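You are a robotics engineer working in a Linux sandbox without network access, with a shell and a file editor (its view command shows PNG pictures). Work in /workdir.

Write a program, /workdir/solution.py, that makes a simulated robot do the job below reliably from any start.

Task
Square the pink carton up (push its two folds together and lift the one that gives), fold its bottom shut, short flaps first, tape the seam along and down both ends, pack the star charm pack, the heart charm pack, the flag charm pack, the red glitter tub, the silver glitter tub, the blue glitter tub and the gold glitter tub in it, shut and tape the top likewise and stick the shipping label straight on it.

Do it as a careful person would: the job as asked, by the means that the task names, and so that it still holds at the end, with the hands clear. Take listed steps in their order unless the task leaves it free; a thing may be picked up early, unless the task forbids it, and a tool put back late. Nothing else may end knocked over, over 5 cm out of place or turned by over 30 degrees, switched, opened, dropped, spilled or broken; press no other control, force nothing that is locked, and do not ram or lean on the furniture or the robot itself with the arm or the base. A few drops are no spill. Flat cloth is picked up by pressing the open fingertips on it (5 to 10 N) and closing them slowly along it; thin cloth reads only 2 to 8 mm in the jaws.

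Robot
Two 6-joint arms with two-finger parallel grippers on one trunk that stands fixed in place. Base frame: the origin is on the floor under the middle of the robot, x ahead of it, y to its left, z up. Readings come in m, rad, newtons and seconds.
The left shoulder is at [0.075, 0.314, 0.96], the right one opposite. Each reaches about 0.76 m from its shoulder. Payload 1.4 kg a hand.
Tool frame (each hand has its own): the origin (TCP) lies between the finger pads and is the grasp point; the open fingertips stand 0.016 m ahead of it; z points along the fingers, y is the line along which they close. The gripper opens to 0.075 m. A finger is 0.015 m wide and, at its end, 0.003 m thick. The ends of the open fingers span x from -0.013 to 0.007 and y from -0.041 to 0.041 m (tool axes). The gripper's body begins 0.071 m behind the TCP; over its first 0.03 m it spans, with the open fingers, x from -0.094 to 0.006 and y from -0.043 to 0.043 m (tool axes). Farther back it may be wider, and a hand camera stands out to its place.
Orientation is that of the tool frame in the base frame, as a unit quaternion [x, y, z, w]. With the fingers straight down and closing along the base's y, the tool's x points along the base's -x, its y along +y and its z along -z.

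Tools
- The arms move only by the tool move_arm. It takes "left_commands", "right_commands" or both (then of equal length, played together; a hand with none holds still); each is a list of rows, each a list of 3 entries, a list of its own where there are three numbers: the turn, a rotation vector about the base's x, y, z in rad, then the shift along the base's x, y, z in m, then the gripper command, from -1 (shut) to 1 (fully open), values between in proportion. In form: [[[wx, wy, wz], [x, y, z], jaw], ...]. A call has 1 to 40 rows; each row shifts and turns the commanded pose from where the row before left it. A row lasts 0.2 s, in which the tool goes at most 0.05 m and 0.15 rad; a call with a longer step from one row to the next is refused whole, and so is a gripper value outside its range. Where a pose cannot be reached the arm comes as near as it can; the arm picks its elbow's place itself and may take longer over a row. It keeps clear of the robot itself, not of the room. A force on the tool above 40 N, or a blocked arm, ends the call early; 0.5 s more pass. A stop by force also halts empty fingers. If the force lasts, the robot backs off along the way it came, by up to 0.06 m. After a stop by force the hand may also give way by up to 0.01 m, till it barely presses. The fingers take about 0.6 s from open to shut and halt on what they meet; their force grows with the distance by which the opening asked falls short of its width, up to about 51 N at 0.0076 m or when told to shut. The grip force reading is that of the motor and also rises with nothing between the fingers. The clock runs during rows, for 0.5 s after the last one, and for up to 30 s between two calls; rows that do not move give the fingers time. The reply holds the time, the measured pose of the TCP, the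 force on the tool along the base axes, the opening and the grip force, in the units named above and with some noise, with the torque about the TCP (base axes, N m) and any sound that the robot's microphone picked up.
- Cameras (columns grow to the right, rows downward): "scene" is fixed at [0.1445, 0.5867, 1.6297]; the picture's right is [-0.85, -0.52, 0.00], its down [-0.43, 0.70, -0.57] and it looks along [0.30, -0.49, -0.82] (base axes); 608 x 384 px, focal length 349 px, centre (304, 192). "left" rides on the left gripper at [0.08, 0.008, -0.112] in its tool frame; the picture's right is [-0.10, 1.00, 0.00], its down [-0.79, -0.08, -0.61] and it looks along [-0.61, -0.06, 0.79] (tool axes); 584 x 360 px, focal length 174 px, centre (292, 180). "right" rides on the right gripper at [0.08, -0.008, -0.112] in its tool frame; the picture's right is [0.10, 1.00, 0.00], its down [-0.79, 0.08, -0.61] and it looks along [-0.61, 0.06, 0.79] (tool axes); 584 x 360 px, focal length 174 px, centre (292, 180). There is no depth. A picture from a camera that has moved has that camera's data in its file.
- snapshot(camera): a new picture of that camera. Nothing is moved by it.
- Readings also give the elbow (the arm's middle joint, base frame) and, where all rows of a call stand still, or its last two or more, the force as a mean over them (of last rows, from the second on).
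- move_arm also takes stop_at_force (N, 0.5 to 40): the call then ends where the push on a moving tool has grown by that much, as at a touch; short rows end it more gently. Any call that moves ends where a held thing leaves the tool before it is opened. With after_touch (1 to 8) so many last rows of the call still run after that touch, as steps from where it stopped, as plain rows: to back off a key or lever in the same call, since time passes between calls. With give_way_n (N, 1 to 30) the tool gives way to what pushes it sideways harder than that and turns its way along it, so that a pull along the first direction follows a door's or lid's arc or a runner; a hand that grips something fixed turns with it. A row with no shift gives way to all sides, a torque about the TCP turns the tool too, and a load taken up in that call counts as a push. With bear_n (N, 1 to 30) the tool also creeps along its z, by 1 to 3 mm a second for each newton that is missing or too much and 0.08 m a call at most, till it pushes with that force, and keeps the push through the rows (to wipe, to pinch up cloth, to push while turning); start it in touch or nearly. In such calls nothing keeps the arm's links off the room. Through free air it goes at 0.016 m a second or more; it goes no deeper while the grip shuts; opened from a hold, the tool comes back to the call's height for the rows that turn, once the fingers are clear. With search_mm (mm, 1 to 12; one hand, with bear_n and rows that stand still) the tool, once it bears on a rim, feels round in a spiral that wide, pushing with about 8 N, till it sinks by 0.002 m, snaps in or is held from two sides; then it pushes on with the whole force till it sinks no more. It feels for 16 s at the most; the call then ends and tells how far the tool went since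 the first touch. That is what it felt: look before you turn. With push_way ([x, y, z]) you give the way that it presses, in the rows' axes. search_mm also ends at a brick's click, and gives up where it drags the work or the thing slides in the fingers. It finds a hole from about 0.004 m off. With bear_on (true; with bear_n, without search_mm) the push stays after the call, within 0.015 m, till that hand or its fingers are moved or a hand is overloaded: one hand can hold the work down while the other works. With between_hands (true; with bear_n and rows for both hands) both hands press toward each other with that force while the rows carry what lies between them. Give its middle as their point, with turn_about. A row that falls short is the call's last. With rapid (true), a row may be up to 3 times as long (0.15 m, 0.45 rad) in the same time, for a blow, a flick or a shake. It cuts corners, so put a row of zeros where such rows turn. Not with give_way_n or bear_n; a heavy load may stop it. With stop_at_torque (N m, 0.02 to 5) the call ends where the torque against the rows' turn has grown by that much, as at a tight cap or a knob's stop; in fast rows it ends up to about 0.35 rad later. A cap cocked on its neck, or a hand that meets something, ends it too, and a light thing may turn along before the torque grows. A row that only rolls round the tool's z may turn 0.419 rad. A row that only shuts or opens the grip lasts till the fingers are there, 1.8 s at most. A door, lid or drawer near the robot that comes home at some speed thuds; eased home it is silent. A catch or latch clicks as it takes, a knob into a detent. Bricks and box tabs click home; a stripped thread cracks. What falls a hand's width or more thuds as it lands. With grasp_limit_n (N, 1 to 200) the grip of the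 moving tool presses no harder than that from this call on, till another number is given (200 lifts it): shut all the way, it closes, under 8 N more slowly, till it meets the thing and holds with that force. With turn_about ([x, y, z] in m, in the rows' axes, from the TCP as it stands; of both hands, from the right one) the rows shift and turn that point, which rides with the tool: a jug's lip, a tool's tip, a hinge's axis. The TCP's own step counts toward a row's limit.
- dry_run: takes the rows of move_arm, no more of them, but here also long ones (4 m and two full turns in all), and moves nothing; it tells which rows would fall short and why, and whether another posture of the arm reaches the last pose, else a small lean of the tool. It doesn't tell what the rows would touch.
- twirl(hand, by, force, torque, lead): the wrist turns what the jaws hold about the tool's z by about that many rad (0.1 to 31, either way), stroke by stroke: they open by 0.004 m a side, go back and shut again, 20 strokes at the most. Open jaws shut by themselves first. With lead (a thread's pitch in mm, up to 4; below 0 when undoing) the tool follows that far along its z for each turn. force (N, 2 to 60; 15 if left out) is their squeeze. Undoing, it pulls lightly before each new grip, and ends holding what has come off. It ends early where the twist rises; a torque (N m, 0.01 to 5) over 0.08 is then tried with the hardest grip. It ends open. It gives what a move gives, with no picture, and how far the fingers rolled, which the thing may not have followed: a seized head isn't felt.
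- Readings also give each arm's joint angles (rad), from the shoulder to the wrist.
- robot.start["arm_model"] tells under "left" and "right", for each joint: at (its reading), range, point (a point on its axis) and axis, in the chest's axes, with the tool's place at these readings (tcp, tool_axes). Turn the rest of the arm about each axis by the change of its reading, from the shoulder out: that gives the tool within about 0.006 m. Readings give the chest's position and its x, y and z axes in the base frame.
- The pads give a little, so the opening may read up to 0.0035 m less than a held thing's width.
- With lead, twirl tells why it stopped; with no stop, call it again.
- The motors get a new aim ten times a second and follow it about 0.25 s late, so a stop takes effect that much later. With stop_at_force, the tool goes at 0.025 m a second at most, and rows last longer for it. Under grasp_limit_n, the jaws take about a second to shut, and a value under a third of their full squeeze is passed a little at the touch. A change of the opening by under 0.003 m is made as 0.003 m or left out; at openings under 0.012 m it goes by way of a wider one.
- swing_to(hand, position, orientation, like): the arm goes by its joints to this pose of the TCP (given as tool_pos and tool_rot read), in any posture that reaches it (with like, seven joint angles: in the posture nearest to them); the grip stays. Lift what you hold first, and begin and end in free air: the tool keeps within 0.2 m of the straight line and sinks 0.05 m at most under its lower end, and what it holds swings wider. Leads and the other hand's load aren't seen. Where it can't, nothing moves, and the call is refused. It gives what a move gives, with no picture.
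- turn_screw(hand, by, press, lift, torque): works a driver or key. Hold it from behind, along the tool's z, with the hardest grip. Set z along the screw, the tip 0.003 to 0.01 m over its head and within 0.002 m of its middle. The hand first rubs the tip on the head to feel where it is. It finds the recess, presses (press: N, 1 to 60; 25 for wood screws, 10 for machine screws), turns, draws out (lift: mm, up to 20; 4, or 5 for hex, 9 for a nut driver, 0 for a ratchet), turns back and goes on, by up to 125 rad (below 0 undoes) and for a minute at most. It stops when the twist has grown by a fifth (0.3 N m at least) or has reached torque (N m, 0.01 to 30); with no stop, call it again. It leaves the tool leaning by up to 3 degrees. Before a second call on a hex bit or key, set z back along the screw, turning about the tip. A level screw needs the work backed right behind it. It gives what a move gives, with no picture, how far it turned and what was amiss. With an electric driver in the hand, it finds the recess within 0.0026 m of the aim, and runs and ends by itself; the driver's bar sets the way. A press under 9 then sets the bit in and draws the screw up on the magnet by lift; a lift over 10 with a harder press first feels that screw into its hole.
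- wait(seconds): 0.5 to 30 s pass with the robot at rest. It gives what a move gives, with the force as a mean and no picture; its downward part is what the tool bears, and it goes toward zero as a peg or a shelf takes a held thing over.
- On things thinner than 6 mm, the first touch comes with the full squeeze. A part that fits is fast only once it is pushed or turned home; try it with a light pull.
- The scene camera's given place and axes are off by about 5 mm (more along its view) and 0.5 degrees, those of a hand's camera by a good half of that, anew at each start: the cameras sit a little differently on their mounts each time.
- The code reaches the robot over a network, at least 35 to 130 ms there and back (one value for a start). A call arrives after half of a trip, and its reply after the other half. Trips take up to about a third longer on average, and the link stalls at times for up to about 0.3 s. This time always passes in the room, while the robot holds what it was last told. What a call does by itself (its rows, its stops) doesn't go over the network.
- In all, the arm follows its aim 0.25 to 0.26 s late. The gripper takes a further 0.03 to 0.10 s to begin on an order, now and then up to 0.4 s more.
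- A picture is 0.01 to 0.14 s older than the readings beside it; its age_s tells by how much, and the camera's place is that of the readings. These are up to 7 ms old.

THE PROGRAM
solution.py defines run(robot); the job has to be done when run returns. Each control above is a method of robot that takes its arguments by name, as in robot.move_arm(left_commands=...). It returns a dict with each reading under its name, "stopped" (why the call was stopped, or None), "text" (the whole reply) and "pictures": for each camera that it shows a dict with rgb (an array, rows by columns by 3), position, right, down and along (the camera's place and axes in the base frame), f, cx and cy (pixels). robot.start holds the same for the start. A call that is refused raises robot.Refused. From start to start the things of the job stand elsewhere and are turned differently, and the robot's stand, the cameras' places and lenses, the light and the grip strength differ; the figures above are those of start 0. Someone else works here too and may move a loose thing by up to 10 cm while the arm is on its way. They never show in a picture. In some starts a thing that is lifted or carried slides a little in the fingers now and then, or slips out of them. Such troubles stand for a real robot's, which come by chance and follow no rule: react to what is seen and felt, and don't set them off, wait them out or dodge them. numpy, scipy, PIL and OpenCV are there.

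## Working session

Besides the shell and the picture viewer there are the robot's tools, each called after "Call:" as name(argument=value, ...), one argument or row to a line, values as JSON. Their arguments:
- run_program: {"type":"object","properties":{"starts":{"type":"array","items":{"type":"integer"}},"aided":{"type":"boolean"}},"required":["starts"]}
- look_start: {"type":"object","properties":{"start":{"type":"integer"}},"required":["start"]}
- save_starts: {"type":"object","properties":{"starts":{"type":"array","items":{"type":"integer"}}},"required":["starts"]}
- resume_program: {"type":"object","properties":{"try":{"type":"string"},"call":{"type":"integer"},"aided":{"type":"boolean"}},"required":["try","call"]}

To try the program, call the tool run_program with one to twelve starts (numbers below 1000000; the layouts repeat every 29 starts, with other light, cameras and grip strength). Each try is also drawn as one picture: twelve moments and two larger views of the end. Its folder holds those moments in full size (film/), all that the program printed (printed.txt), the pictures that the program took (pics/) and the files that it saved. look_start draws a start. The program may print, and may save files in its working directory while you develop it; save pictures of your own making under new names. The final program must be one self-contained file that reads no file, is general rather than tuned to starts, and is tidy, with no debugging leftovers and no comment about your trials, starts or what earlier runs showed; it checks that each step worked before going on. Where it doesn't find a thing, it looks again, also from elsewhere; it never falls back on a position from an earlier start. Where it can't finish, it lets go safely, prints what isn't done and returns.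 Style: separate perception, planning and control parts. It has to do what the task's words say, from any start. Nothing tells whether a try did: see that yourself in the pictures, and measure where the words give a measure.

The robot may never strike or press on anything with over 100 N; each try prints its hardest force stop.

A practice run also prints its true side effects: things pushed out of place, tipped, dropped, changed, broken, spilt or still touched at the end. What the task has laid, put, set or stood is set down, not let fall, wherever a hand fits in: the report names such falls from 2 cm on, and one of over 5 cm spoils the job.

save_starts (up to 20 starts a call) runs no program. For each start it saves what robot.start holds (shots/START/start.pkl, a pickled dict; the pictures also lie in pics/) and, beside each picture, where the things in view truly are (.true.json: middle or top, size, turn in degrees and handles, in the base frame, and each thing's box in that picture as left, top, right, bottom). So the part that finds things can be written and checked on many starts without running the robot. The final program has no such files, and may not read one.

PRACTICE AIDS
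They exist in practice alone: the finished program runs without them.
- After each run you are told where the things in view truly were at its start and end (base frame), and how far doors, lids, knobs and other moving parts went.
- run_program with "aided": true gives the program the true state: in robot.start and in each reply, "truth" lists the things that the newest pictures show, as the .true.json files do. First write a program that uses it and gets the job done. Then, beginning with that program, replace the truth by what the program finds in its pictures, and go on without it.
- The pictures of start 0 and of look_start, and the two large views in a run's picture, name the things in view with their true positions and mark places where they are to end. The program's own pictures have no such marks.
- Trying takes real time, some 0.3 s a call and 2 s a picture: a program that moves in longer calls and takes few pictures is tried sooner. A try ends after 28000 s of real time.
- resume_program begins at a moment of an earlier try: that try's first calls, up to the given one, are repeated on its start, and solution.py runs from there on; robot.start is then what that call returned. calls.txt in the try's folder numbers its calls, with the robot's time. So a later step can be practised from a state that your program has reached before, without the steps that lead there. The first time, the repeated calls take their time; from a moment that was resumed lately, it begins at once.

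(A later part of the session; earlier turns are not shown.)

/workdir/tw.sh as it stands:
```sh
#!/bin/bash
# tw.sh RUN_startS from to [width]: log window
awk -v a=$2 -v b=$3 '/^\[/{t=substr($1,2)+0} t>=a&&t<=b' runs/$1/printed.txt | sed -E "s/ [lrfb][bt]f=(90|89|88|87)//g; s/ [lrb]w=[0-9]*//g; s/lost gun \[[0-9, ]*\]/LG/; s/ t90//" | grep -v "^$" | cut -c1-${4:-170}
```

```bash
cd /workdir; cat prog/i_carry.py
```

```text
from h_eyes import *

# ---------------------------------------------------------------------------------------------------------------------
# Control: taking things up and setting them down
# ---------------------------------------------------------------------------------------------------------------------


class Worker:
    """What all the skills share: the arms, the cameras and what is known of the table."""

    def __init__(self, rig, eyes):
        self.rig, self.eyes = rig, eyes

    @property
    def scene(self):
        return self.eyes.scene

    def go(self, goals, jaw=None):
        self.rig.travel(goals, self.scene.solids(), jaw)
        self.rig.correct(*goals)

    def descend(self, hand, T):
        """Lowers a hand to a pose, or till it is felt to bear on something; returns how far above the pose it has stayed."""
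        rig = self.rig
        rig.track({hand: blend(T, hover(T), 0.35)}, speed=0.15)
        free = rig.support(hand)
        rig.move({hand: shifted(T, 0.005 * Z)}, speed=0.06)
        if rig.support(hand) > free + 12:
            return rig.pose(hand)[2, 3] - T[2, 3]
        rig.correct(hand)
        rig.move({hand: T}, speed=0.04)
        return 0.0

    def grip(self, hand, jaw, low, high, what):
        self.rig.move({hand: jaw}, hold=3)
        expect(low < self.rig.opening(hand) < high, f"the {hand} hand missed {what}")

    def let_go(self, hand, jaw, away):
        self.rig.hands[hand].carry()
        self.rig.relax(hand)
        self.rig.move({hand: jaw}, hold=2)
        self.rig.move({hand: away}, speed=0.15)

    def back_off(self, keep):
        """Draws both hands back from their work; fingers that grip something open first, but for those that are to keep it."""
        rig = self.rig
        rig.slacken()
        for hand in HANDS:
            if hand not in keep and rig.grips(hand):
                rig.move({hand: jaw_for(rig.opening(hand) + 0.02)}, hold=2)
        top = TABLE + 0.1 if self.scene is None else self.scene.carton.solid().corners()[:, 2].max() + 0.04
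        rig.move({hand: retreat(hand, rig.aim(hand), top) for hand in HANDS}, speed=0.08)


class Porter(Worker):
    """Carries the goods about. `burden` is the hand, the thing as it stood and the grasp, while one is held."""

    burden = None

    def take(self, hand, kind, choose):
        """Lifts a thing in the grasp that choose(thing) gives; returns the thing as it stood, and the grasp.

        One that isn't made out in the hand's shadow is taken where a second look from farther off confirms it.
        """
        confirmed = None
        for _ in range(4):
            thing = self.scene.goods[kind]
            T, value = choose(thing)
            expect(value > BRUSHING, f"the {kind.name} can't be reached")
            self.go({hand: hover(T)}, jaw_for(opening_for(thing)))
            seen = self.eyes.thing(hand, thing) or confirmed
            if seen is None:
                self.eyes.goods([kind])
                expect(kind in self.scene.goods, f"the {kind.name} is no longer on the table")
                confirmed = self.scene.goods[kind] if np.linalg.norm(self.scene.goods[kind].place - thing.place) < 0.012 else None
                continue
            self.scene.goods[kind] = seen
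            if np.linalg.norm(seen.place - thing.place) < 0.015 and abs(seen.yaw - thing.yaw) < 12:
                break
        else:
            raise Trouble(f"the {kind.name} is not where it was seen")
        T = upright(seen.place, seen.yaw) @ inv(upright(thing.place, thing.yaw)) @ T
        if self.descend(hand, T) > 0.006:
            self.scene.clutter += fingertips(T, opening_for(seen))
            raise Trouble(f"something is in the way of the fingers at the {kind.name}")
        del self.scene.goods[kind]
        for width in seen.widths():
            self.rig.move({hand: jaw_for(width - 0.0055)}, hold=3)
            if self.rig.grips(hand):
                break
        expect(self.rig.grips(hand) and self.rig.opening(hand) < width + 0.006, f"the {hand} hand missed the {kind.name}")
        self.rig.hands[hand].carry([(0, 0, 0.002, 1.3 * kind.half)], 0.3)
        self.burden = hand, seen, T
        self.rig.move({hand: blend(T, hover(T), 0.7)}, speed=0.15)
        return seen, T

    def unload(self):
        """Makes sure that the thing is still in the fingers as these are about to let it go."""
        hand, thing, _ = self.burden
        expect(self.rig.grips(hand), f"the {thing.kind.name} has slipped out")
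        self.rig.hands[hand].carry()
        self.burden = None

    def set_down(self, hand, thing, T):
        self.go({hand: blend(T, hover(T), 0.7)})
        expect(self.descend(hand, T) < 0.011, f"something is in the way of the {thing.kind.name}")
        self.unload()
        self.scene.goods[thing.kind] = thing
        self.let_go(hand, jaw_for(opening_for(thing)), hover(T))
        seen = self.eyes.thing(hand, thing)
        if seen is None:
            self.eyes.goods([thing.kind])
        else:
            self.scene.goods[thing.kind] = seen

    def take_stock(self):
        """The hands that still hold a thing. One that has slipped out over the open carton has dropped into it."""
        if self.burden and not self.rig.grips(self.burden[0]):
            (hand, thing, _), carton = self.burden, self.scene.carton
            self.rig.hands[hand].carry()
            self.burden = None
            if carton.floored and (abs(apply(inv(carton.frame()), self.rig.pose(hand)[:3, 3])[:2]) < vec(LONG, SHORT) / 2).all():
                self.scene.packed += (thing.kind,)
        return [self.burden[0]] if self.burden else []

    def reach_for(self, kind, keep_out, nested):
        """The hand that can take a thing, once any other goods that hinder it are out of the way; else None."""
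        scene, thing = self.scene, self.scene.goods[kind]
        for without in ([kind], GOODS)[:2 - nested]:
            options = {hand: best_grasp(hand, thing, scene.solids("table", *without)) for hand in HANDS}
            hand = "left" if options["left"][1] > 0.35 else max(HANDS, key=lambda name: options[name][1])
            if options[hand][1] > (BRUSHING if without is GOODS else 0):
                break
        else:
            return None
        if without is GOODS:
            needed = swept(hand, [options[hand][0]], opening_for(thing))
            for other in list(scene.goods.values()):
                if other.kind != kind and clearance(footprint(other), needed) < 0:
                    self.shift(other.kind, other.place, keep_out + needed, nested=True)
        return hand if best_grasp(hand, thing, scene.solids("table", kind))[1] > BRUSHING else None

    def shift(self, kind, wanted, keep_out, fits=lambda thing: 1.0, nested=False):
        """Sets a thing down on the table as near as can be to the place wanted; tells whether any place fitted."""
        scene, hand = self.scene, self.reach_for(kind, keep_out, nested)
        thing, solids = scene.goods[kind], scene.solids("table", kind)
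        places = free_places(thing, scene, wanted, keep_out)
        if hand is None or best_release(hand, thing, best_grasp(hand, thing, solids)[0], places, solids, fits)[0] is None:
            return False
        self.go({OTHER[hand]: REST[OTHER[hand]]})
        thing, T = self.take(hand, kind, lambda thing: best_grasp(hand, thing, scene.solids("table", kind)))
        there, release = best_release(hand, thing, T, places, solids, fits)
        self.set_down(hand, *((thing, T) if there is None else (there, release)))
        return True

    def put_by(self, kind, keep_out):
        """Sets a thing down behind the handover, where it is easily got at later."""
        return self.shift(kind, self.scene.handover() + [0.13, 0.05], keep_out, partial(access, scene=self.scene))

    def clear(self, keep_out, *but):
        """Moves the goods out of the given solids, the leftmost first, as far as that can be done."""
        for _ in range(2 * len(GOODS)):
            inside = [thing for thing in self.scene.goods.values() if thing.kind not in but and clearance(footprint(thing), keep_out) < 0]
            if not any(self.put_by(thing.kind, keep_out) for thing in sorted(inside, key=lambda thing: -thing.place[1])):
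                break

    def hand_over(self, kind, keep_out, fits):
        """Clears the handover and sets a thing down there, in two goes if one grasp won't do."""
        spot = self.scene.handover()
        self.clear(keep_out + [Solid(upright(spot, 0), (-0.1, -0.08, 0), (0.065, 0.07, 0.1))], kind)
        if not self.shift(kind, spot, keep_out, fits) and self.shift(kind, spot, keep_out):
            self.shift(kind, spot, keep_out, fits)

    def make_room(self, keep_out):
        """Moves the goods out of the way, and also those that the standing carton would cut off."""
        scene = self.scene
        for kind, thing in list(scene.goods.items()):
            if all(best_grasp(hand, thing, STAND + scene.clutter)[1] < BRUSHING for hand in HANDS):
                scene.decoys += (scene.goods.pop(kind),)
        if scene.missing():
            self.eyes.goods(scene.missing())
        self.clear(keep_out)
        for kind in GOODS:
            thing = scene.goods[kind]
            if (access(thing, scene) < 0.26 or clearance(footprint(thing), keep_out) < 0) and not self.put_by(kind, keep_out):
                self.hand_over(kind, keep_out, partial(access, scene=scene))
        expect(min(clearance(footprint(thing), keep_out) for thing in scene.goods.values()) > -0.015, "the goods stay in the way")


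class Gunner(Worker):
    """Handles the tape gun with the right hand.

    `held` is the tool's pose in the gun's frame; `berth` is where the gun is kept between its uses.
    """

    held = berth = None

    @staticmethod
    def lies_at(G, place, distance, angle):
        return np.less(gap(G, place), (distance, np.radians(angle))).all()

    def take(self, grip):
        scene = self.scene
        width = Gun.WIDTH if abs(grip[1, 1]) > 0.5 else Gun.THICKNESS
        for _ in range(4):
            before = scene.gun
            self.go({"right": hover(before @ grip)}, jaw_for(width + 0.037))
            self.eyes.gun(before)
            if self.lies_at(scene.gun, before, 0.015, 15):
                break
        else:
            raise Trouble("the tape gun is not where it was seen")
        seen = scene.gun
        if gap(self.rig.aim("right"), hover(seen @ grip))[0] > 0.03:
            self.go({"right": hover(seen @ grip)}, jaw_for(width + 0.037))
        expect(self.descend("right", seen @ grip) < 0.009, "something is in the way of the fingers at the tape gun")
        self.grip("right", SHUT, width - 0.006, width + 0.005, "the tape gun")
        self.hold(grip @ frame((inv(seen @ grip) @ self.rig.pose("right"))[:3, 3] * [1, 0, 1]))
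        scene.gun, scene.home = None, seen if self.berth is None else scene.home
        if self.berth is None or not self.lies_at(seen, self.berth, 0.03, 20):
            self.berth = seen
        self.rig.move({"right": shifted(seen @ grip, 0.04 * Z)}, speed=0.1)

    def hold(self, held, share=1.0):
        self.held = held
        self.rig.hands["right"].carry(Gun.spheres(inv(held)), share * Gun.WEIGHT, *apply(inv(held), [Gun.BALANCE, Gun.ROLLER]))

    def take_for_taping(self, keep_out):
        """Takes the gun up the other way round, after turning it on the table if it doesn't lie handily for that."""
        if gun_merit(self.scene.gun, TAPING, self.scene) < 0.3:
            berth = gun_berth(self.scene, keep_out, taping=True)
            expect(berth is not None, "there is no room to turn the tape gun")
            self.carry_to(berth)
        self.take(gun_grip(TAPING))

    def holds(self):
        return self.rig.opening("right") > Gun.WIDTH - 0.006

    def take_stock(self):
        """The hands that still hold the gun."""
        if self.held is not None and not self.holds():
            self.rig.hands["right"].carry()
            self.held = None
        return [] if self.held is None else ["right"]

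    def gauge(self):
        """Sees with the hand's own camera just how the gun sits in the fingers."""
        expect(self.holds(), "the tape gun has slipped out")
        view = self.eyes.view("right")
        T = view.pose @ inv(self.rig.hands["right"].bias.mount)
        G = gun_in_hand(view, T @ inv(self.held))
        expect(G is not None, "the tape gun has turned in the fingers")
        self.hold(inv(G) @ T)

    def lower(self, G):
        """Lets the table take over the gun's weight; returns the hand's pose."""
        T = G @ self.held
        self.go({"right": first_in_reach("right", shifted(T, 0.04 * Z), shifted(backed(T, 0.02), 0.015 * Z))})
        self.rig.track({"right": shifted(T, 0.012 * Z)}, speed=0.08)
        self.hold(self.held, 0.4)
        self.rig.move({"right": T}, speed=0.03, hold=1)
        self.hold(self.held, 0.0)
        self.rig.relax("right")
        self.rig.move({"right": T})
        self.held, self.scene.gun, self.berth = None, G, G
        return T

    def put(self, G):
        T = self.lower(G)
        self.let_go("right", jaw_for(0.06), first_in_reach("right", hover(T), shifted(backed(T, 0.045), 0.02 * Z), backed(T, 0.05)))
        self.eyes.gun(G)

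    def carry_to(self, goal):
        """Lays the gun in a pose, changing the grip on the way if need be."""
        for _ in range(6):
            if best_way(self.scene.gun, self.scene)[1] < BRUSHING:
                self.swing()
                continue
            G = stopover(goal, self.scene)
            expect(G is not None, "there is no room to turn the tape gun")
            self.take(gun_grip(best_way(G, self.scene)[0]))
            self.put(G)
            if G is goal:
                return
        raise Trouble("the tape gun can't be brought to its place")

    def put_back(self):
        for _ in range(3):
            if self.lies_at(self.scene.gun, self.scene.home, 0.02, 12):
                return
            self.carry_to(self.scene.home)
        raise Trouble("the tape gun is not back in its place")

    def lay_aside(self, keep_out):
        """Lays the gun out of the way; if it can be done, so that it is ready for taping."""
        berth = gun_berth(self.scene, keep_out, taping=True)
        berth = gun_berth(self.scene, keep_out, taping=False) if berth is None else berth
        expect(berth is not None, "there is no room for the tape gun")
        self.carry_to(berth)

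    def make_room(self, keep_out, slack=0.0):
        if clearance(Gun.spheres(self.scene.gun), keep_out) < -slack:
            self.lay_aside(keep_out)

    def swing(self):
        """Draws the handle of a gun that can't be taken as it lies round toward the robot."""
        arc, value = swinging(self.scene)
        expect(value > BRUSHING, "the tape gun can't be got at")
        self.go({"right": hover(arc[0])}, SHUT)
        self.descend("right", arc[0])
        for T in arc[1:]:
            self.rig.track({"right": T}, speed=0.08)
        self.let_go("right", SHUT, [blend(*arc[-2:], 0.6), hover(blend(*arc[-2:], 0.6))])
        self.scene.gun = self.eyes.lost_gun()

    def tip(self, plan):
        self.take(plan.grip)
        self.lower(plan.rest @ plan.lean)
        self.let_go("right", jaw_for(Tipping.OPENING), plan.release(plan.rest)[1:])
        self.scene.gun = self.eyes.lost_gun()

    def retrieve(self, keep_out):
        """If the gun has fallen, finds it, gets it to lie right and lays it out of the way."""
        scene = self.scene
        if scene.gun is not None and Gun.attitude(scene.gun) == 0:
            return
        scene.gun = self.eyes.lost_gun()
        for _ in range(8):
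            if Gun.attitude(scene.gun) == 0:
                return self.lay_aside(keep_out)
            plan = Tipping(scene)
            if plan.rest is None:
                self.swing()
            else:
                self.tip(plan)
        raise Trouble("the tape gun doesn't come to lie right")
```

```bash
cd /workdir; cat prog/g_rig.py; cat prog/k_turn.py
```

```text
from f_poses import *
from scipy.spatial.transform import Rotation

# ---------------------------------------------------------------------------------------------------------------------
# Control: the two soft arms, moved by true poses and by the forces they are to exert
# ---------------------------------------------------------------------------------------------------------------------

NO_PUSH = np.zeros(3)
OPEN, SHUT = 1.0, -1.0


class Trouble(Exception):
    """A step did not work."""


def expect(condition, complaint):
    if not condition:
        raise Trouble(complaint)


def read_pose(reply, hand):
    return frame(reply[hand + "_tool_pos"], Rotation.from_quat(reply[hand + "_tool_rot"]).as_matrix())


def jaw_for(opening):
    return float(np.clip(opening / 0.0375 - 1, -1, 1))


class Hand:
    """What one hand is told to do: its true pose (aim), its jaw and its push; `sent` is the pose the robot holds."""

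    def __init__(self, arm, bias, read, opening):
        self.arm, self.bias, self.trim = arm, bias, np.zeros(6)
        self.aim, self.sent, self.jaw, self.push = bias.true(read), read, jaw_for(opening), NO_PUSH
        self.lapsed, self.adrift = None, True
        self.carry()

    def carry(self, load=(), weight=0.0, balance=TIP, point=TIP):
        """Declares the spheres round a load, its weight, its centre of mass and the point that pushes."""
        self.load, self.weight, self.balance, self.point = load, weight, balance, point

    def effort(self, T, push):
        """The joint torques that bear the load and exert the push."""
        if not self.weight and not push.any():
            return np.zeros(6)
        q = self.arm.solve(T)[0]
        return self.arm.torques(q, self.point, push) + self.arm.torques(q, self.balance, self.weight * Z)

    def command(self, T, push):
        """The pose to send so that the soft, offset joints come to T under that effort."""
        return self.bias.read(T, self.trim + self.effort(T, push) * (1 / Arm.STIFFNESS + Arm.FLEX))

    def steps(self, rows):
        """The rows of move_arm that lead through the given absolute rows."""
        steps, self.lapsed = [], None
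        for sent, self.jaw, self.aim, self.push in rows:
            distance, angle = gap(self.sent, sent)
            sent = blend(self.sent, sent, 1 / max(1, distance / 0.0499, angle / 0.1499))
            steps.append([rotvec(sent[:3, :3] @ self.sent[:3, :3].T).tolist(),
                          (sent[:3, 3] - self.sent[:3, 3]).tolist(), float(self.jaw)])
            self.sent = sent
        return steps

    def states(self, legs):
        """The (pose, jaw, push) after each leg; a leg is a pose, a jaw value, a push or a tuple of these."""
        states = [(self.aim, self.jaw, self.push)]
        for leg in legs if isinstance(legs, list) else [legs]:
            parts = {np.ndim(part): part for part in (leg if isinstance(leg, tuple) else [leg])}
            pose, jaw, push = states[-1]
            states.append((parts.get(2, pose), parts.get(0, jaw), parts.get(1, NO_PUSH if 2 in parts else push)))
        return states


class Rig:
    """Moves the arms and takes pictures."""

    def __init__(self, robot, biases):
        self.robot, self.now, self.heard = robot, robot.start, ""
        self.hands = {name: Hand(ARMS[name], biases[name], read_pose(self.now, name), self.opening(name)) for name in HANDS}

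    def pose(self, name):
        hand = self.hands[name]
        return hand.bias.true(read_pose(self.now, name), -Arm.FLEX * hand.effort(hand.aim, hand.push))

    def aim(self, name):
        return self.hands[name].aim

    def lag(self, name):
        return self.pose(name)[:3, 3] - self.aim(name)[:3, 3]

    def opening(self, name):
        return self.now[name + "_width"]

    def grips(self, name):
        """Tells whether something keeps the fingers wider than they are told to be."""
        return jaw_for(self.opening(name) - 0.001) > self.hands[name].jaw

    def support(self, name):
        """The force with which a hand is pushed up."""
        return self.now[name + "_contact_force"][2]

    def spheres(self, name, loaded=True):
        return spheres_at(name, self.aim(name), self.opening(name), self.hands[name].load if loaded else ())

    def set_biases(self, biases):
        for name, hand in self.hands.items():
            hand.aim, hand.bias = biases[name].true(hand.bias.read(hand.aim)), biases[name]
            hand.arm.base = hand.bias.arm.base + hand.bias.shift

    def rows(self, plans, speed, turn):
        """Rows (sent pose, jaw, aim, push) for plans with equally many legs, which the hands run in step."""
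        rows = {name: [] for name in plans}
        sent = {name: self.hands[name].sent for name in plans}
        for index in range(1, len(next(iter(plans.values())))):
            count, extra = 1, {}
            for name, states in plans.items():
                hand, (A, _, a), (B, _, b) = self.hands[name], states[index - 1], states[index]
                extra[name] = inv(hand.command(A, a)) @ sent[name]
                fine = [sent[name]] + [hand.command(blend(A, B, s), a + s * (b - a)) for s in (1 / 3, 2 / 3, 1)]
                distance, angle = 3 * np.max(list(map(gap, fine, fine[1:])), 0)
                count = max(count, distance / 0.046, angle / 0.138, *(vec(*gap(A, B)) / vec(speed, turn) / 0.2))
            count = int(np.ceil(count - 1e-6))
            for name, states in plans.items():
                (A, _, a), (B, jaw, b) = states[index - 1], states[index]
                for s in np.arange(1, count + 1) / count:
                    T, push = blend(A, B, s), a + s * (b - a)
                    sent[name] = self.hands[name].command(T, push) @ blend(extra[name], np.eye(4), s)
                    rows[name].append((sent[name], jaw, T, push))
        return rows

    def move(self, legs, speed=0.23, turn=0.69, hold=0):
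        """Runs the legs given for each hand, then `hold` rows at rest; raises Trouble if the robot ends them early."""
        plans = {name: self.hands[name].states(legs[name]) for name in legs}
        if len({len(states) for states in plans.values()}) == 1:
            rows = self.rows(plans, speed, turn)
        else:
            rows = {name: self.rows({name: states}, speed, turn)[name] for name, states in plans.items()}
        count = max(map(len, rows.values())) + hold
        self.play({name: own + own[-1:] * (count - len(own)) for name, own in rows.items()}, count)

    def play(self, rows, count):
        first = 0
        while first < count:
            for name, hand in self.hands.items():
                if name not in rows and hand.lapsed is not None:
                    rows[name] = [hand.lapsed] * count
            commands = {name + "_commands": self.hands[name].steps(rows[name][first:first + 40]) for name in rows}
            self.now = self.robot.move_arm(**commands)
            self.heard += " " + str(self.now.get("heard", ""))
            why = self.now["stopped"] or next((key for key in self.now if "out of reach" in key), "")
            if not why:
                first += 40
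                continue
            harmless = "left the tool" in why and not any(len(hand.load) for hand in self.hands.values())
            for name, hand in self.hands.items():
                if name not in rows:
                    hand.lapsed = (hand.sent, hand.jaw, hand.aim, hand.push)
                elif not harmless:
                    hand.aim, hand.push, hand.trim = self.pose(name), NO_PUSH, np.zeros(6)
                hand.sent, hand.adrift = read_pose(self.now, name), True
            if not harmless:
                raise Trouble("the arm was stopped: " + why)
            row = re.search(r"row (\d+)", why)
            first = min(first + (int(row[1]) - 1 if row else 39), count - 1)

    def correct(self, *names, gain=0.8):
        """Leans the next commands against what the joints lag behind, up to a bounded effort."""
        for name in names:
            hand = self.hands[name]
            lag = hand.arm.solve(hand.aim)[0] - hand.arm.solve(self.pose(name))[0]
            hand.trim = np.clip(hand.trim + gain * lag, -Arm.EFFORT / Arm.STIFFNESS, Arm.EFFORT / Arm.STIFFNESS)

    def relax(self, *names):
        for name in names or HANDS:
            self.hands[name].trim = np.zeros(6)

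    def slacken(self):
        """Gives up every push and aim: the hands are to stay where they are."""
        for name, hand in self.hands.items():
            hand.aim, hand.push, hand.trim, hand.lapsed = self.pose(name), NO_PUSH, np.zeros(6), None

    def track(self, legs, **pace):
        """Moves and then corrects the lag, so that a path of such moves is held under load."""
        self.move(legs, **pace)
        self.correct(*legs)

    def touch_down(self, names, depth):
        """Lowers hands in small steps, each till it is felt to bear on something; tells whether all do within a depth."""
        free = {name: self.support(name) for name in names}
        for _ in range(round(depth / 0.002)):
            self.move({name: shifted(self.aim(name), -0.002 * Z) for name in free})
            free = {name: force for name, force in free.items() if self.support(name) < force + 6}
            if not free:
                return True
        return False

    def anchor(self, name):
        """In free air, makes the pose that the robot holds known again after a stop."""
        hand = self.hands[name]
        if hand.adrift:
            sent = hand.command(hand.aim, NO_PUSH)
            try:
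                self.now = self.robot.swing_to(hand=name, position=sent[:3, 3].tolist(),
                                               orientation=Rotation.from_matrix(sent[:3, :3]).as_quat().tolist())
            except self.robot.Refused:
                return
            hand.sent, hand.lapsed, hand.adrift = sent, None, bool(self.now["stopped"])

    def travel(self, goals, solids, jaw=None):
        """Takes one or both hands to poses in free air, round the solids and each other."""
        self.relax(*goals)
        legs = {}
        for name, goal in goals.items():
            hand, other, goal = self.hands[name], OTHER[name], drawn_in(name, goal)
            expect(room(name, goal) > 0, f"the {name} hand can't reach where it has to go")
            opening = self.opening(name) if jaw is None else (jaw + 1) * 0.0375
            obstacle = self.spheres(other) if other not in goals else None
            legs[name], _ = route(name, hand.aim, goal, solids, opening, hand.load, obstacle)
            if jaw is not None:
                legs[name][0] = (legs[name][0], jaw)
        self.move(legs, hold=1)
        for name in goals:
            self.anchor(name)

    def snapshot(self, camera):
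        return self.robot.snapshot(camera=camera)["pictures"][camera]
from j_folds import *

# ---------------------------------------------------------------------------------------------------------------------
# Control: turning the carton over
# ---------------------------------------------------------------------------------------------------------------------


class Turner(Worker):
    """Pinches the carton between both hands to turn it round on the table, and to lay it on its side.

    From the yaw HANDOVER on, the right hand can get at the carton's farther end.
    """

    FORCE, HANDOVER = 12.0, -57.0

    def close(self, pinch):
        rig, carton = self.rig, self.scene.carton
        ready = {hand: T for hand, (T, _) in pinch.poses(carton, 0.025).items()}
        self.go({hand: shifted(T, 0.05 * Z) for hand, T in ready.items()}, SHUT)
        self.eyes.check_unmoved(*HANDS)
        rig.track(ready, speed=0.1)
        rig.track({hand: T for hand, (T, _) in pinch.poses(carton, 0.006).items()}, speed=0.06)
        pinch.half += self.lead(pinch.poses(carton))

    def lead(self, *stages, down=0.0, speed=0.08):
        """Takes the pinch through stages; returns how much farther apart than planned each hand stays."""
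        rig = self.rig
        rig.move({hand: [(stage[hand][0], -self.FORCE * stage[hand][1] - down * Z) for stage in stages] for hand in HANDS},
                 speed=speed, turn=0.5)
        wider = np.mean([rig.lag(hand) @ stages[-1][hand][1] for hand in HANDS])
        expect(abs(wider) < 0.014, "the carton has slipped from between the hands")
        for hand, (T, normal) in stages[-1].items():
            rig.hands[hand].aim = shifted(T, wider * normal)
        rig.correct(*HANDS, gain=0.6)
        return wider

    def part(self, stage):
        self.rig.relax()
        self.rig.move({hand: [shifted(T, 0.004 * normal), shifted(T, 0.03 * normal), shifted(T, 0.04 * normal + 0.06 * Z)]
                       for hand, (T, normal) in stage.items()}, speed=0.1)

    def drag(self, pinch, goal):
        carton, self.scene.becoming = self.scene.carton, (goal,)
        for shares in ((0.15, 0.3), (0.5, 0.7), (0.85, 1.0)):
            self.lead(*(pinch.poses(partway(carton, goal, s)) for s in shares), down=0.7)
        self.scene.carton = goal

    def swivel(self, yaw):
        """Turns the carton that stands at a slant, and draws it onto the bench."""
        scene, pinch = self.scene, Pinch(ends=False)
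        self.close(pinch)
        self.drag(pinch, replace(scene.carton, place=scene.bench() - [0.01, 0], yaw=yaw))
        self.part(pinch.poses(scene.carton))
        expect(self.eyes.carton(scene.carton, lean=2, loose=scene.carton.loose()).yaw < yaw + 6, "the carton did not turn")

    def lay_down(self):
        """Lays the carton on its side, with its open top toward the robot."""
        scene, pinch = self.scene, Pinch(ends=True)
        if not scene.carton.standing:
            return
        if scene.carton.yaw > self.HANDOVER + 6:
            self.swivel(self.HANDOVER)
        self.close(pinch)
        self.drag(pinch, replace(scene.carton, place=scene.bench(), yaw=ACROSS))
        carton, tilt = scene.carton, Pinch.CARRIED
        lying = Carton(vec(max(0.48, scene.front + 0.17), carton.place[1]), ACROSS, -carton.lean, standing=False, floored=True)
        foot = replace(carton, place=lying.place - (WALL / 2 + FLAP + SHORT / 2 + BOARD) * vec(-sin(ACROSS), cos(ACROSS)))
        scene.becoming = foot, lying
        self.lead(pinch.poses(carton, lift=0.025), speed=0.05)
        for s in (1 / 3, 2 / 3, 1):
            self.lead(pinch.poses(partway(carton, foot, s), tilt=s * tilt, lift=0.018))
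        self.lead(pinch.poses(foot, tilt=tilt), speed=0.04)
        for tilts in ((52, 58), (65, 72), (79, 85), (90,)):
            self.lead(*(pinch.poses(foot, tilt=tilt) for tilt in tilts), down=1.5, speed=0.05)
        self.part(pinch.poses(foot, tilt=90))
        self.eyes.carton(lying, lean=3)
```

```bash
cd /workdir; ./tw.sh 064_start50 440 500 260 | cut -c1-260 | tail -50; grep -n "class Seam" -A75 prog/f_poses.py
```

```text
[441] descend:25 r(485,-601,789) e(-3,1,1) F(-2,2,1) w60 | C(545,-105,866) y139 bbf=42 fbf=51
[442] descend:27 r(489,-601,769) e(-1,0,1) F(-1,1,4) w60 | C(545,-105,866) y139 bbf=42 fbf=51
[443] descend:31 r(490,-603,762) e(0,-2,-1) F(-6,4,4) w60 | C(545,-105,866) y139 bbf=42 fbf=51
[445] grip:35 r(492,-602,762) e(1,-2,-1) F(0,-2,5) w22 | C(545,-105,866) y139 bbf=42 fbf=51
[446] take:222 r(491,-607,792) e(0,-7,-11) F(0,0,-7) w22 G(0,-11,0) R(377,-153,-124) dG(0,-4,0) Rt(369,-144,-116) | C(545,-105,866) y139 bbf=42 fbf=51
   in hand [92] d(3,0,3)(0,-1,0) roller err(0,-2,-7)
   carton [93, 94] (496,-165) y-41 l-0 f(55,42,88,88) a0.67 n138 err(1,-2,1) 0.2 | C(545,-105,866) y139 bbf=42 fbf=51
   carton [93, 94] (496,-165) y-41 l-0 f(55,42,88,88) a0.67 n138 err(1,-2,1) 0.2 | C(545,-105,866) y139 bbf=42 fbf=51
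   star charm pack [93, 94] (429,-35) s0.00 err(-126,-127) 26 z0.753 t0
   star charm pack [93, 94] (349,-115) s0.00 err(-206,-207) 26 z0.753 t0
   silver glitter tub [93, 94] (390,79) s0.47 None
   silver glitter tub [93, 94] (437,151) s0.55 None
   red glitter tub [93, 94] (631,107) s0.48 err(-1,-5) 0 z0.758 t0
   red glitter tub [93, 94] (631,107) s0.48 err(-1,-5) 0 z0.758 t0
[460] hold_shut:218 l(435,-110,984) e(-2,3,-6) F(6,-8,2) w75 G(4,5,3) R(157,-14,-7) dG(1,0,1) Rt(159,-20,-10) | C(545,-105,866) y139 bbf=42 fbf=51
[462] hold_shut:221 l(437,-113,970) e(0,0,1) F(0,1,2) w63 G(4,5,3) R(158,-14,-7) dG(1,0,0) Rt(159,-20,-10) | C(546,-104,866) y139 bbf=52 fbf=54
[463] hold_shut:221 l(436,-115,958) e(-1,-2,0) F(2,-3,7) w50 G(4,5,3) R(158,-14,-7) dG(1,0,0) Rt(159,-20,-10) | C(549,-103,866) y138 bbf=62 fbf=70
[464] hold_shut:221 l(437,-114,946) e(0,-1,0) F(2,-4,9) w42 G(4,4,3) R(158,-14,-7) dG(0,0,0) Rt(157,-20,-10) | C(549,-103,866) y138 bbf=76 fbf=79
[465] hold_shut:221 l(438,-113,935) e(1,0,0) F(-1,1,8) w38 G(4,4,3) R(158,-14,-7) dG(0,0,0) Rt(158,-20,-10) | C(549,-103,866) y138
[467] start:67 r(595,-241,1066) e(0,-1,0) F(-2,-1,-3) w22 G(19,3,42) R(144,-3,-56) dG(0,-3,-4) Rt(122,-27,-96) | C(549,-103,866) y138
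[468] start:68 l(437,-113,933) e(1,0,-2) F(-2,3,7) w38 G(-1,4,-1) R(142,-2,-59) dG(-1,0,1) Rt(147,-6,-58) | C(549,-103,866) y138
[469] start:70 r(588,-235,1058) e(0,-1,-8) F(7,-1,-2) w22 G(-1,4,-1) R(126,-3,-64) dG(0,0,0) Rt(130,-7,-64) | C(549,-103,866) y138
[470] start:71 r(583,-229,1065) e(-1,1,-1) F(10,-5,-1) w22 G(2,2,1) R(121,2,-57) dG(0,0,-1) Rt(118,-2,-57) | C(547,-101,869) y138
[472] start:71 r(582,-227,1066) e(0,1,0) F(10,-5,-2) w22 G(2,3,1) R(119,3,-56) dG(-1,0,-1) Rt(117,-3,-57) | C(546,-101,869) y139
      ! {'heard': 'rip'}
[473] start:72 r(579,-222,1080) e(1,3,0) F(4,-4,-8) w22 G(2,3,1) R(118,8,-42) dG(0,0,-1) Rt(116,3,-43) | C(545,-100,870) y139
      ! {'heard': 'rip'}
[474] start:74 r(577,-219,1097) e(2,3,0) F(6,-4,-6) w22 G(2,4,1) R(117,9,-25) dG(0,0,-1) Rt(116,4,-26) | C(545,-100,870) y139
      ! {'heard': 'rip'}
[475] start:74 r(571,-212,1116) e(3,4,1) F(4,-3,-8) w22 G(1,4,1) R(114,11,-6) dG(-1,0,-1) Rt(114,5,-6) | C(544,-99,871) y139
[476] lay_strip:111 r(565,-211,1121) e(4,-1,-6) F(4,-4,-6) w22 G(1,5,2) R(113,2,0) dG(1,-1,0) Rt(114,-3,-2) | C(543,-99,872) y139 t91
[478] lay_strip:111 r(550,-204,1121) e(5,-8,-11) F(10,-3,-1) w22 G(0,7,0) R(106,-10,2) dG(1,-1,0) Rt(112,-16,2) | C(543,-99,872) y139 t91
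[479] lay_strip:112 r(538,-196,1115) e(11,-15,-7) F(8,-3,-1) w22 G(-1,8,-1) R(105,-12,0) dG(1,-1,0) Rt(112,-18,1) | C(543,-99,872) y138 t91
[481] lay_strip:112 r(515,-176,1120) e(14,-18,2) F(11,-7,-1) w22 G(-2,9,-3) R(90,-11,9) dG(2,-1,2) Rt(102,-17,13) | C(538,-93,877) y138 t91
[484] steady:85 l(515,-93,960) e(3,2,0) F(-8,4,-2) w0 G(0,5,1) R(2,-17,-24) dG(1,-1,0) Rt(5,-21,-25) | C(545,-4,866) y119 bbf=52 fbf=52
[486] steady:87 l(500,-87,910) e(-12,8,-25) F(-4,0,9) w0 G(0,5,0) R(0,-17,-25) dG(1,0,0) Rt(3,-21,-25) | C(542,14,866) y123 bbf=53 lbf=110
[488] lay_strip:114 r(431,-113,1099) e(-12,-5,-18) F(8,-3,0) w22 G(-1,7,-1) R(-19,-27,-13) dG(0,-1,0) Rt(-13,-33,-12) | C(541,15,866) y121 bbf=52 lbf=111
[491] lay_strip:114 r(387,-74,1070) e(1,-15,-7) F(5,-8,3) w22 G(0,10,-5) R(-24,-22,-15) dG(0,-3,1) Rt(-14,-38,-8) | C(542,15,866) y121 bbf=52 lbf=111
      ! {'heard': 'snap'}
[493] lay_strip:114 r(324,1,1041) e(-19,22,-18) F(0,0,-2) w22 G(7,9,0) R(-136,18,-54) dG(1,-8,-1) Rt(-138,-12,-55) | C(544,18,866) y120 bbf=49 lbf=114 rbf=92
[495] lay_strip:115 r(303,21,1046) e(-10,17,-7) F(-1,-4,-5) w22 G(5,10,-3) R(-144,21,-36) dG(2,-8,0) Rt(-140,-8,-33) | C(544,18,866) y120 bbf=49 lbf=114 rbf=92
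[496] round_edge:95 r(301,20,1063) e(-2,7,10) F(-1,-4,-6) w22 G(4,12,-5) R(-127,15,-4) dG(1,-8,1) Rt(-122,-16,2) | C(544,18,866) y120 bbf=49 lbf=114 rbf=92
[497] round_edge:97 r(293,27,1065) e(1,5,15) F(-1,-5,-6) w22 G(5,11,-4) R(-135,15,1) dG(1,-8,0) Rt(-132,-15,4) | C(544,18,866) y120 bbf=49 lbf=114 rbf=92
[498] round_edge:98 r(293,23,1038) e(1,1,6) F(0,-1,-2) w22 G(5,8,-3) R(-131,4,-24) dG(1,-8,0) Rt(-130,-24,-21) | C(544,18,866) y120 bbf=49 lbf=114 rbf=92
[500] round_edge:97 r(288,27,1049) e(1,2,-1) F(1,0,-6) w22 G(6,10,-2) R(-141,4,-17) dG(0,-8,0) Rt(-140,-27,-15) | C(544,18,866) y120 bbf=49 lbf=114 rbf=92
569:class Seam:
570-    """The roller's way up the far wall, along the seam and down the near wall.
571-
572-    A station is (along, height, the gun's tilt, the slope of the surface), in the carton's frame. `felt` tells for
573-    each of the three faces how much farther out than it was seen the roller has met it.
574-    """
575-
576-    END, TOP, TAIL = LONG / 2 + BOARD + 0.01, BOARD / 2 + 0.01, -0.056
577-    READY, START = (END + 0.045, 0.0, 74, 90), (END, TAIL, 76, 90)
578-    RISE = [(END, -0.042, 75, 90), (END, -0.025, 74, 90), (END, -0.006, 72, 90)]
579-    CREST, ONSET = [(END - 0.003, TOP - 0.005, 71, 45), (END - 0.02, TOP, 70, 0)], [(0.07, TOP, 70, 0), (0.043, TOP, 68, 0)]
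580-    RUN = [(0.0, TOP, 58, 0), (-0.04, TOP, 47, 0), (-0.075, TOP, 39, 0), (-0.106, TOP, 36, 0)]
581-    BRINK, BEYOND, UNDER = (0.004 - END, TOP, 36, 0), (-END, TOP - 0.003, 36, -90), (-END, -0.009, 36, -90)
582-    FALL = [(-END, -0.03, 38, -90), (-END, TAIL, 40, -90)]
583-    CUT = [(-END, TAIL, 50, -90), (-END, TAIL, 58, -90), (-END, TAIL, 65, -90), (-END, TAIL, 72, -90)]
584-
585-    def __init__(self, carton):
586-        self.frame, self.felt = carton.frame(), {90: 0.0, 0: 0.0, -90: 0.0}
587-
588-    def normal(self, station):
589-        return self.frame[:3, :3] @ vec(sin(station[3]), 0, cos(station[3]))
590-
591-    def gun(self, station, out=0.0):
592-        along, height, tilt, _ = station
593-        roller = along + self.felt[90] * (along > 0.08) - self.felt[-90] * (along < 0), 0, height + self.felt[0]
594-        return shifted(self.frame @ frame(roller, rot(Y, tilt) @ rot(X, 90)) @ frame(-Gun.ROLLER), out * self.normal(station))
595-
596-    def within_reach(self):
597-        return room("right", *(self.gun(station) @ gun_grip(TAPING) for station in (self.READY, self.START, *self.CREST))) > 0.12
598-
599-    def miss(self, station, G):
600-        """How far the roller of a gun is from a station."""
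601-        return apply(G, Gun.ROLLER) - apply(self.gun(station), Gun.ROLLER)
602-
603-    def feel(self, station, G):
604-        """Shifts the way to where the roller has met a face, unless that is too far off to be the carton."""
605-        miss = self.miss(station, G) @ self.normal(station)
606-        if station[3] in self.felt and abs(self.felt[station[3]] + miss) < 0.025:
607-            self.felt[station[3]] += miss
608-
609-
610-class Pinch:
611-    """Both hands' shut fingertips on opposite walls of the carton that stands bottom up: on its sides or on its ends.
612-
613-    On the ends the tips lie on with their whole edge, whose friction is enough to tilt the lifted carton.
614-    """
615-
616-    CARRIED = 46.0
617-
618-    def __init__(self, ends):
619-        self.ends = ends
620-        self.normals = {hand: SIDE[hand] * (-X if ends else Y) for hand in HANDS}
621-        middle, half = (vec(0, -0.004, -0.038), LONG / 2) if ends else (vec(-0.055, 0, -0.02), SHORT / 2)
622-        self.middle, self.half = middle, half + BOARD
623-
624-    def facing(self, hand, yaw, tilt):
625-        if self.ends:
626-            lean = 42 if hand == "left" else np.interp(yaw, [-85, -55], [38, 27])
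627-            return pointing(yaw + 90, np.interp(tilt, [0, self.CARRIED, 90], [58, 58 - self.CARRIED, 28]), -SIDE[hand] * lean)
628-        if hand == "left":
629-            return pointing(yaw, 55, np.interp(yaw, [-58, -20], [-17, -38]), -45)
630-        return pointing(yaw, np.interp(yaw, [-58, -20], [-10, 25]), 32, 20)
631-
632-    def poses(self, carton, out=0.0, tilt=0.0, lift=0.0):
633-        """The hands' poses and outward normals, with the carton tilted away from the robot on its farther lower edge."""
634-        edge = frame((0, SHORT / 2 + BOARD, -carton.depth()))
635-        F = shifted(carton.frame() @ edge @ frame(R=rot(X, -tilt)) @ inv(edge), lift * Z)
636-        return {hand: (touching(apply(F, self.middle + (self.half + out) * normal), F[:3, :3] @ normal,
637-                                self.facing(hand, carton.yaw, tilt)), F[:3, :3] @ normal) for hand, normal in self.normals.items()}
638-
639-
640-def flaring(carton, hand, angle, off=0.0):
641-    """A hand's shut fingertips on the inner face of the short flap at its own side, and the push that bends it out."""
642-    side = "near" if hand == "left" else "far"
643-
644-    def pose(pitch, F):
```

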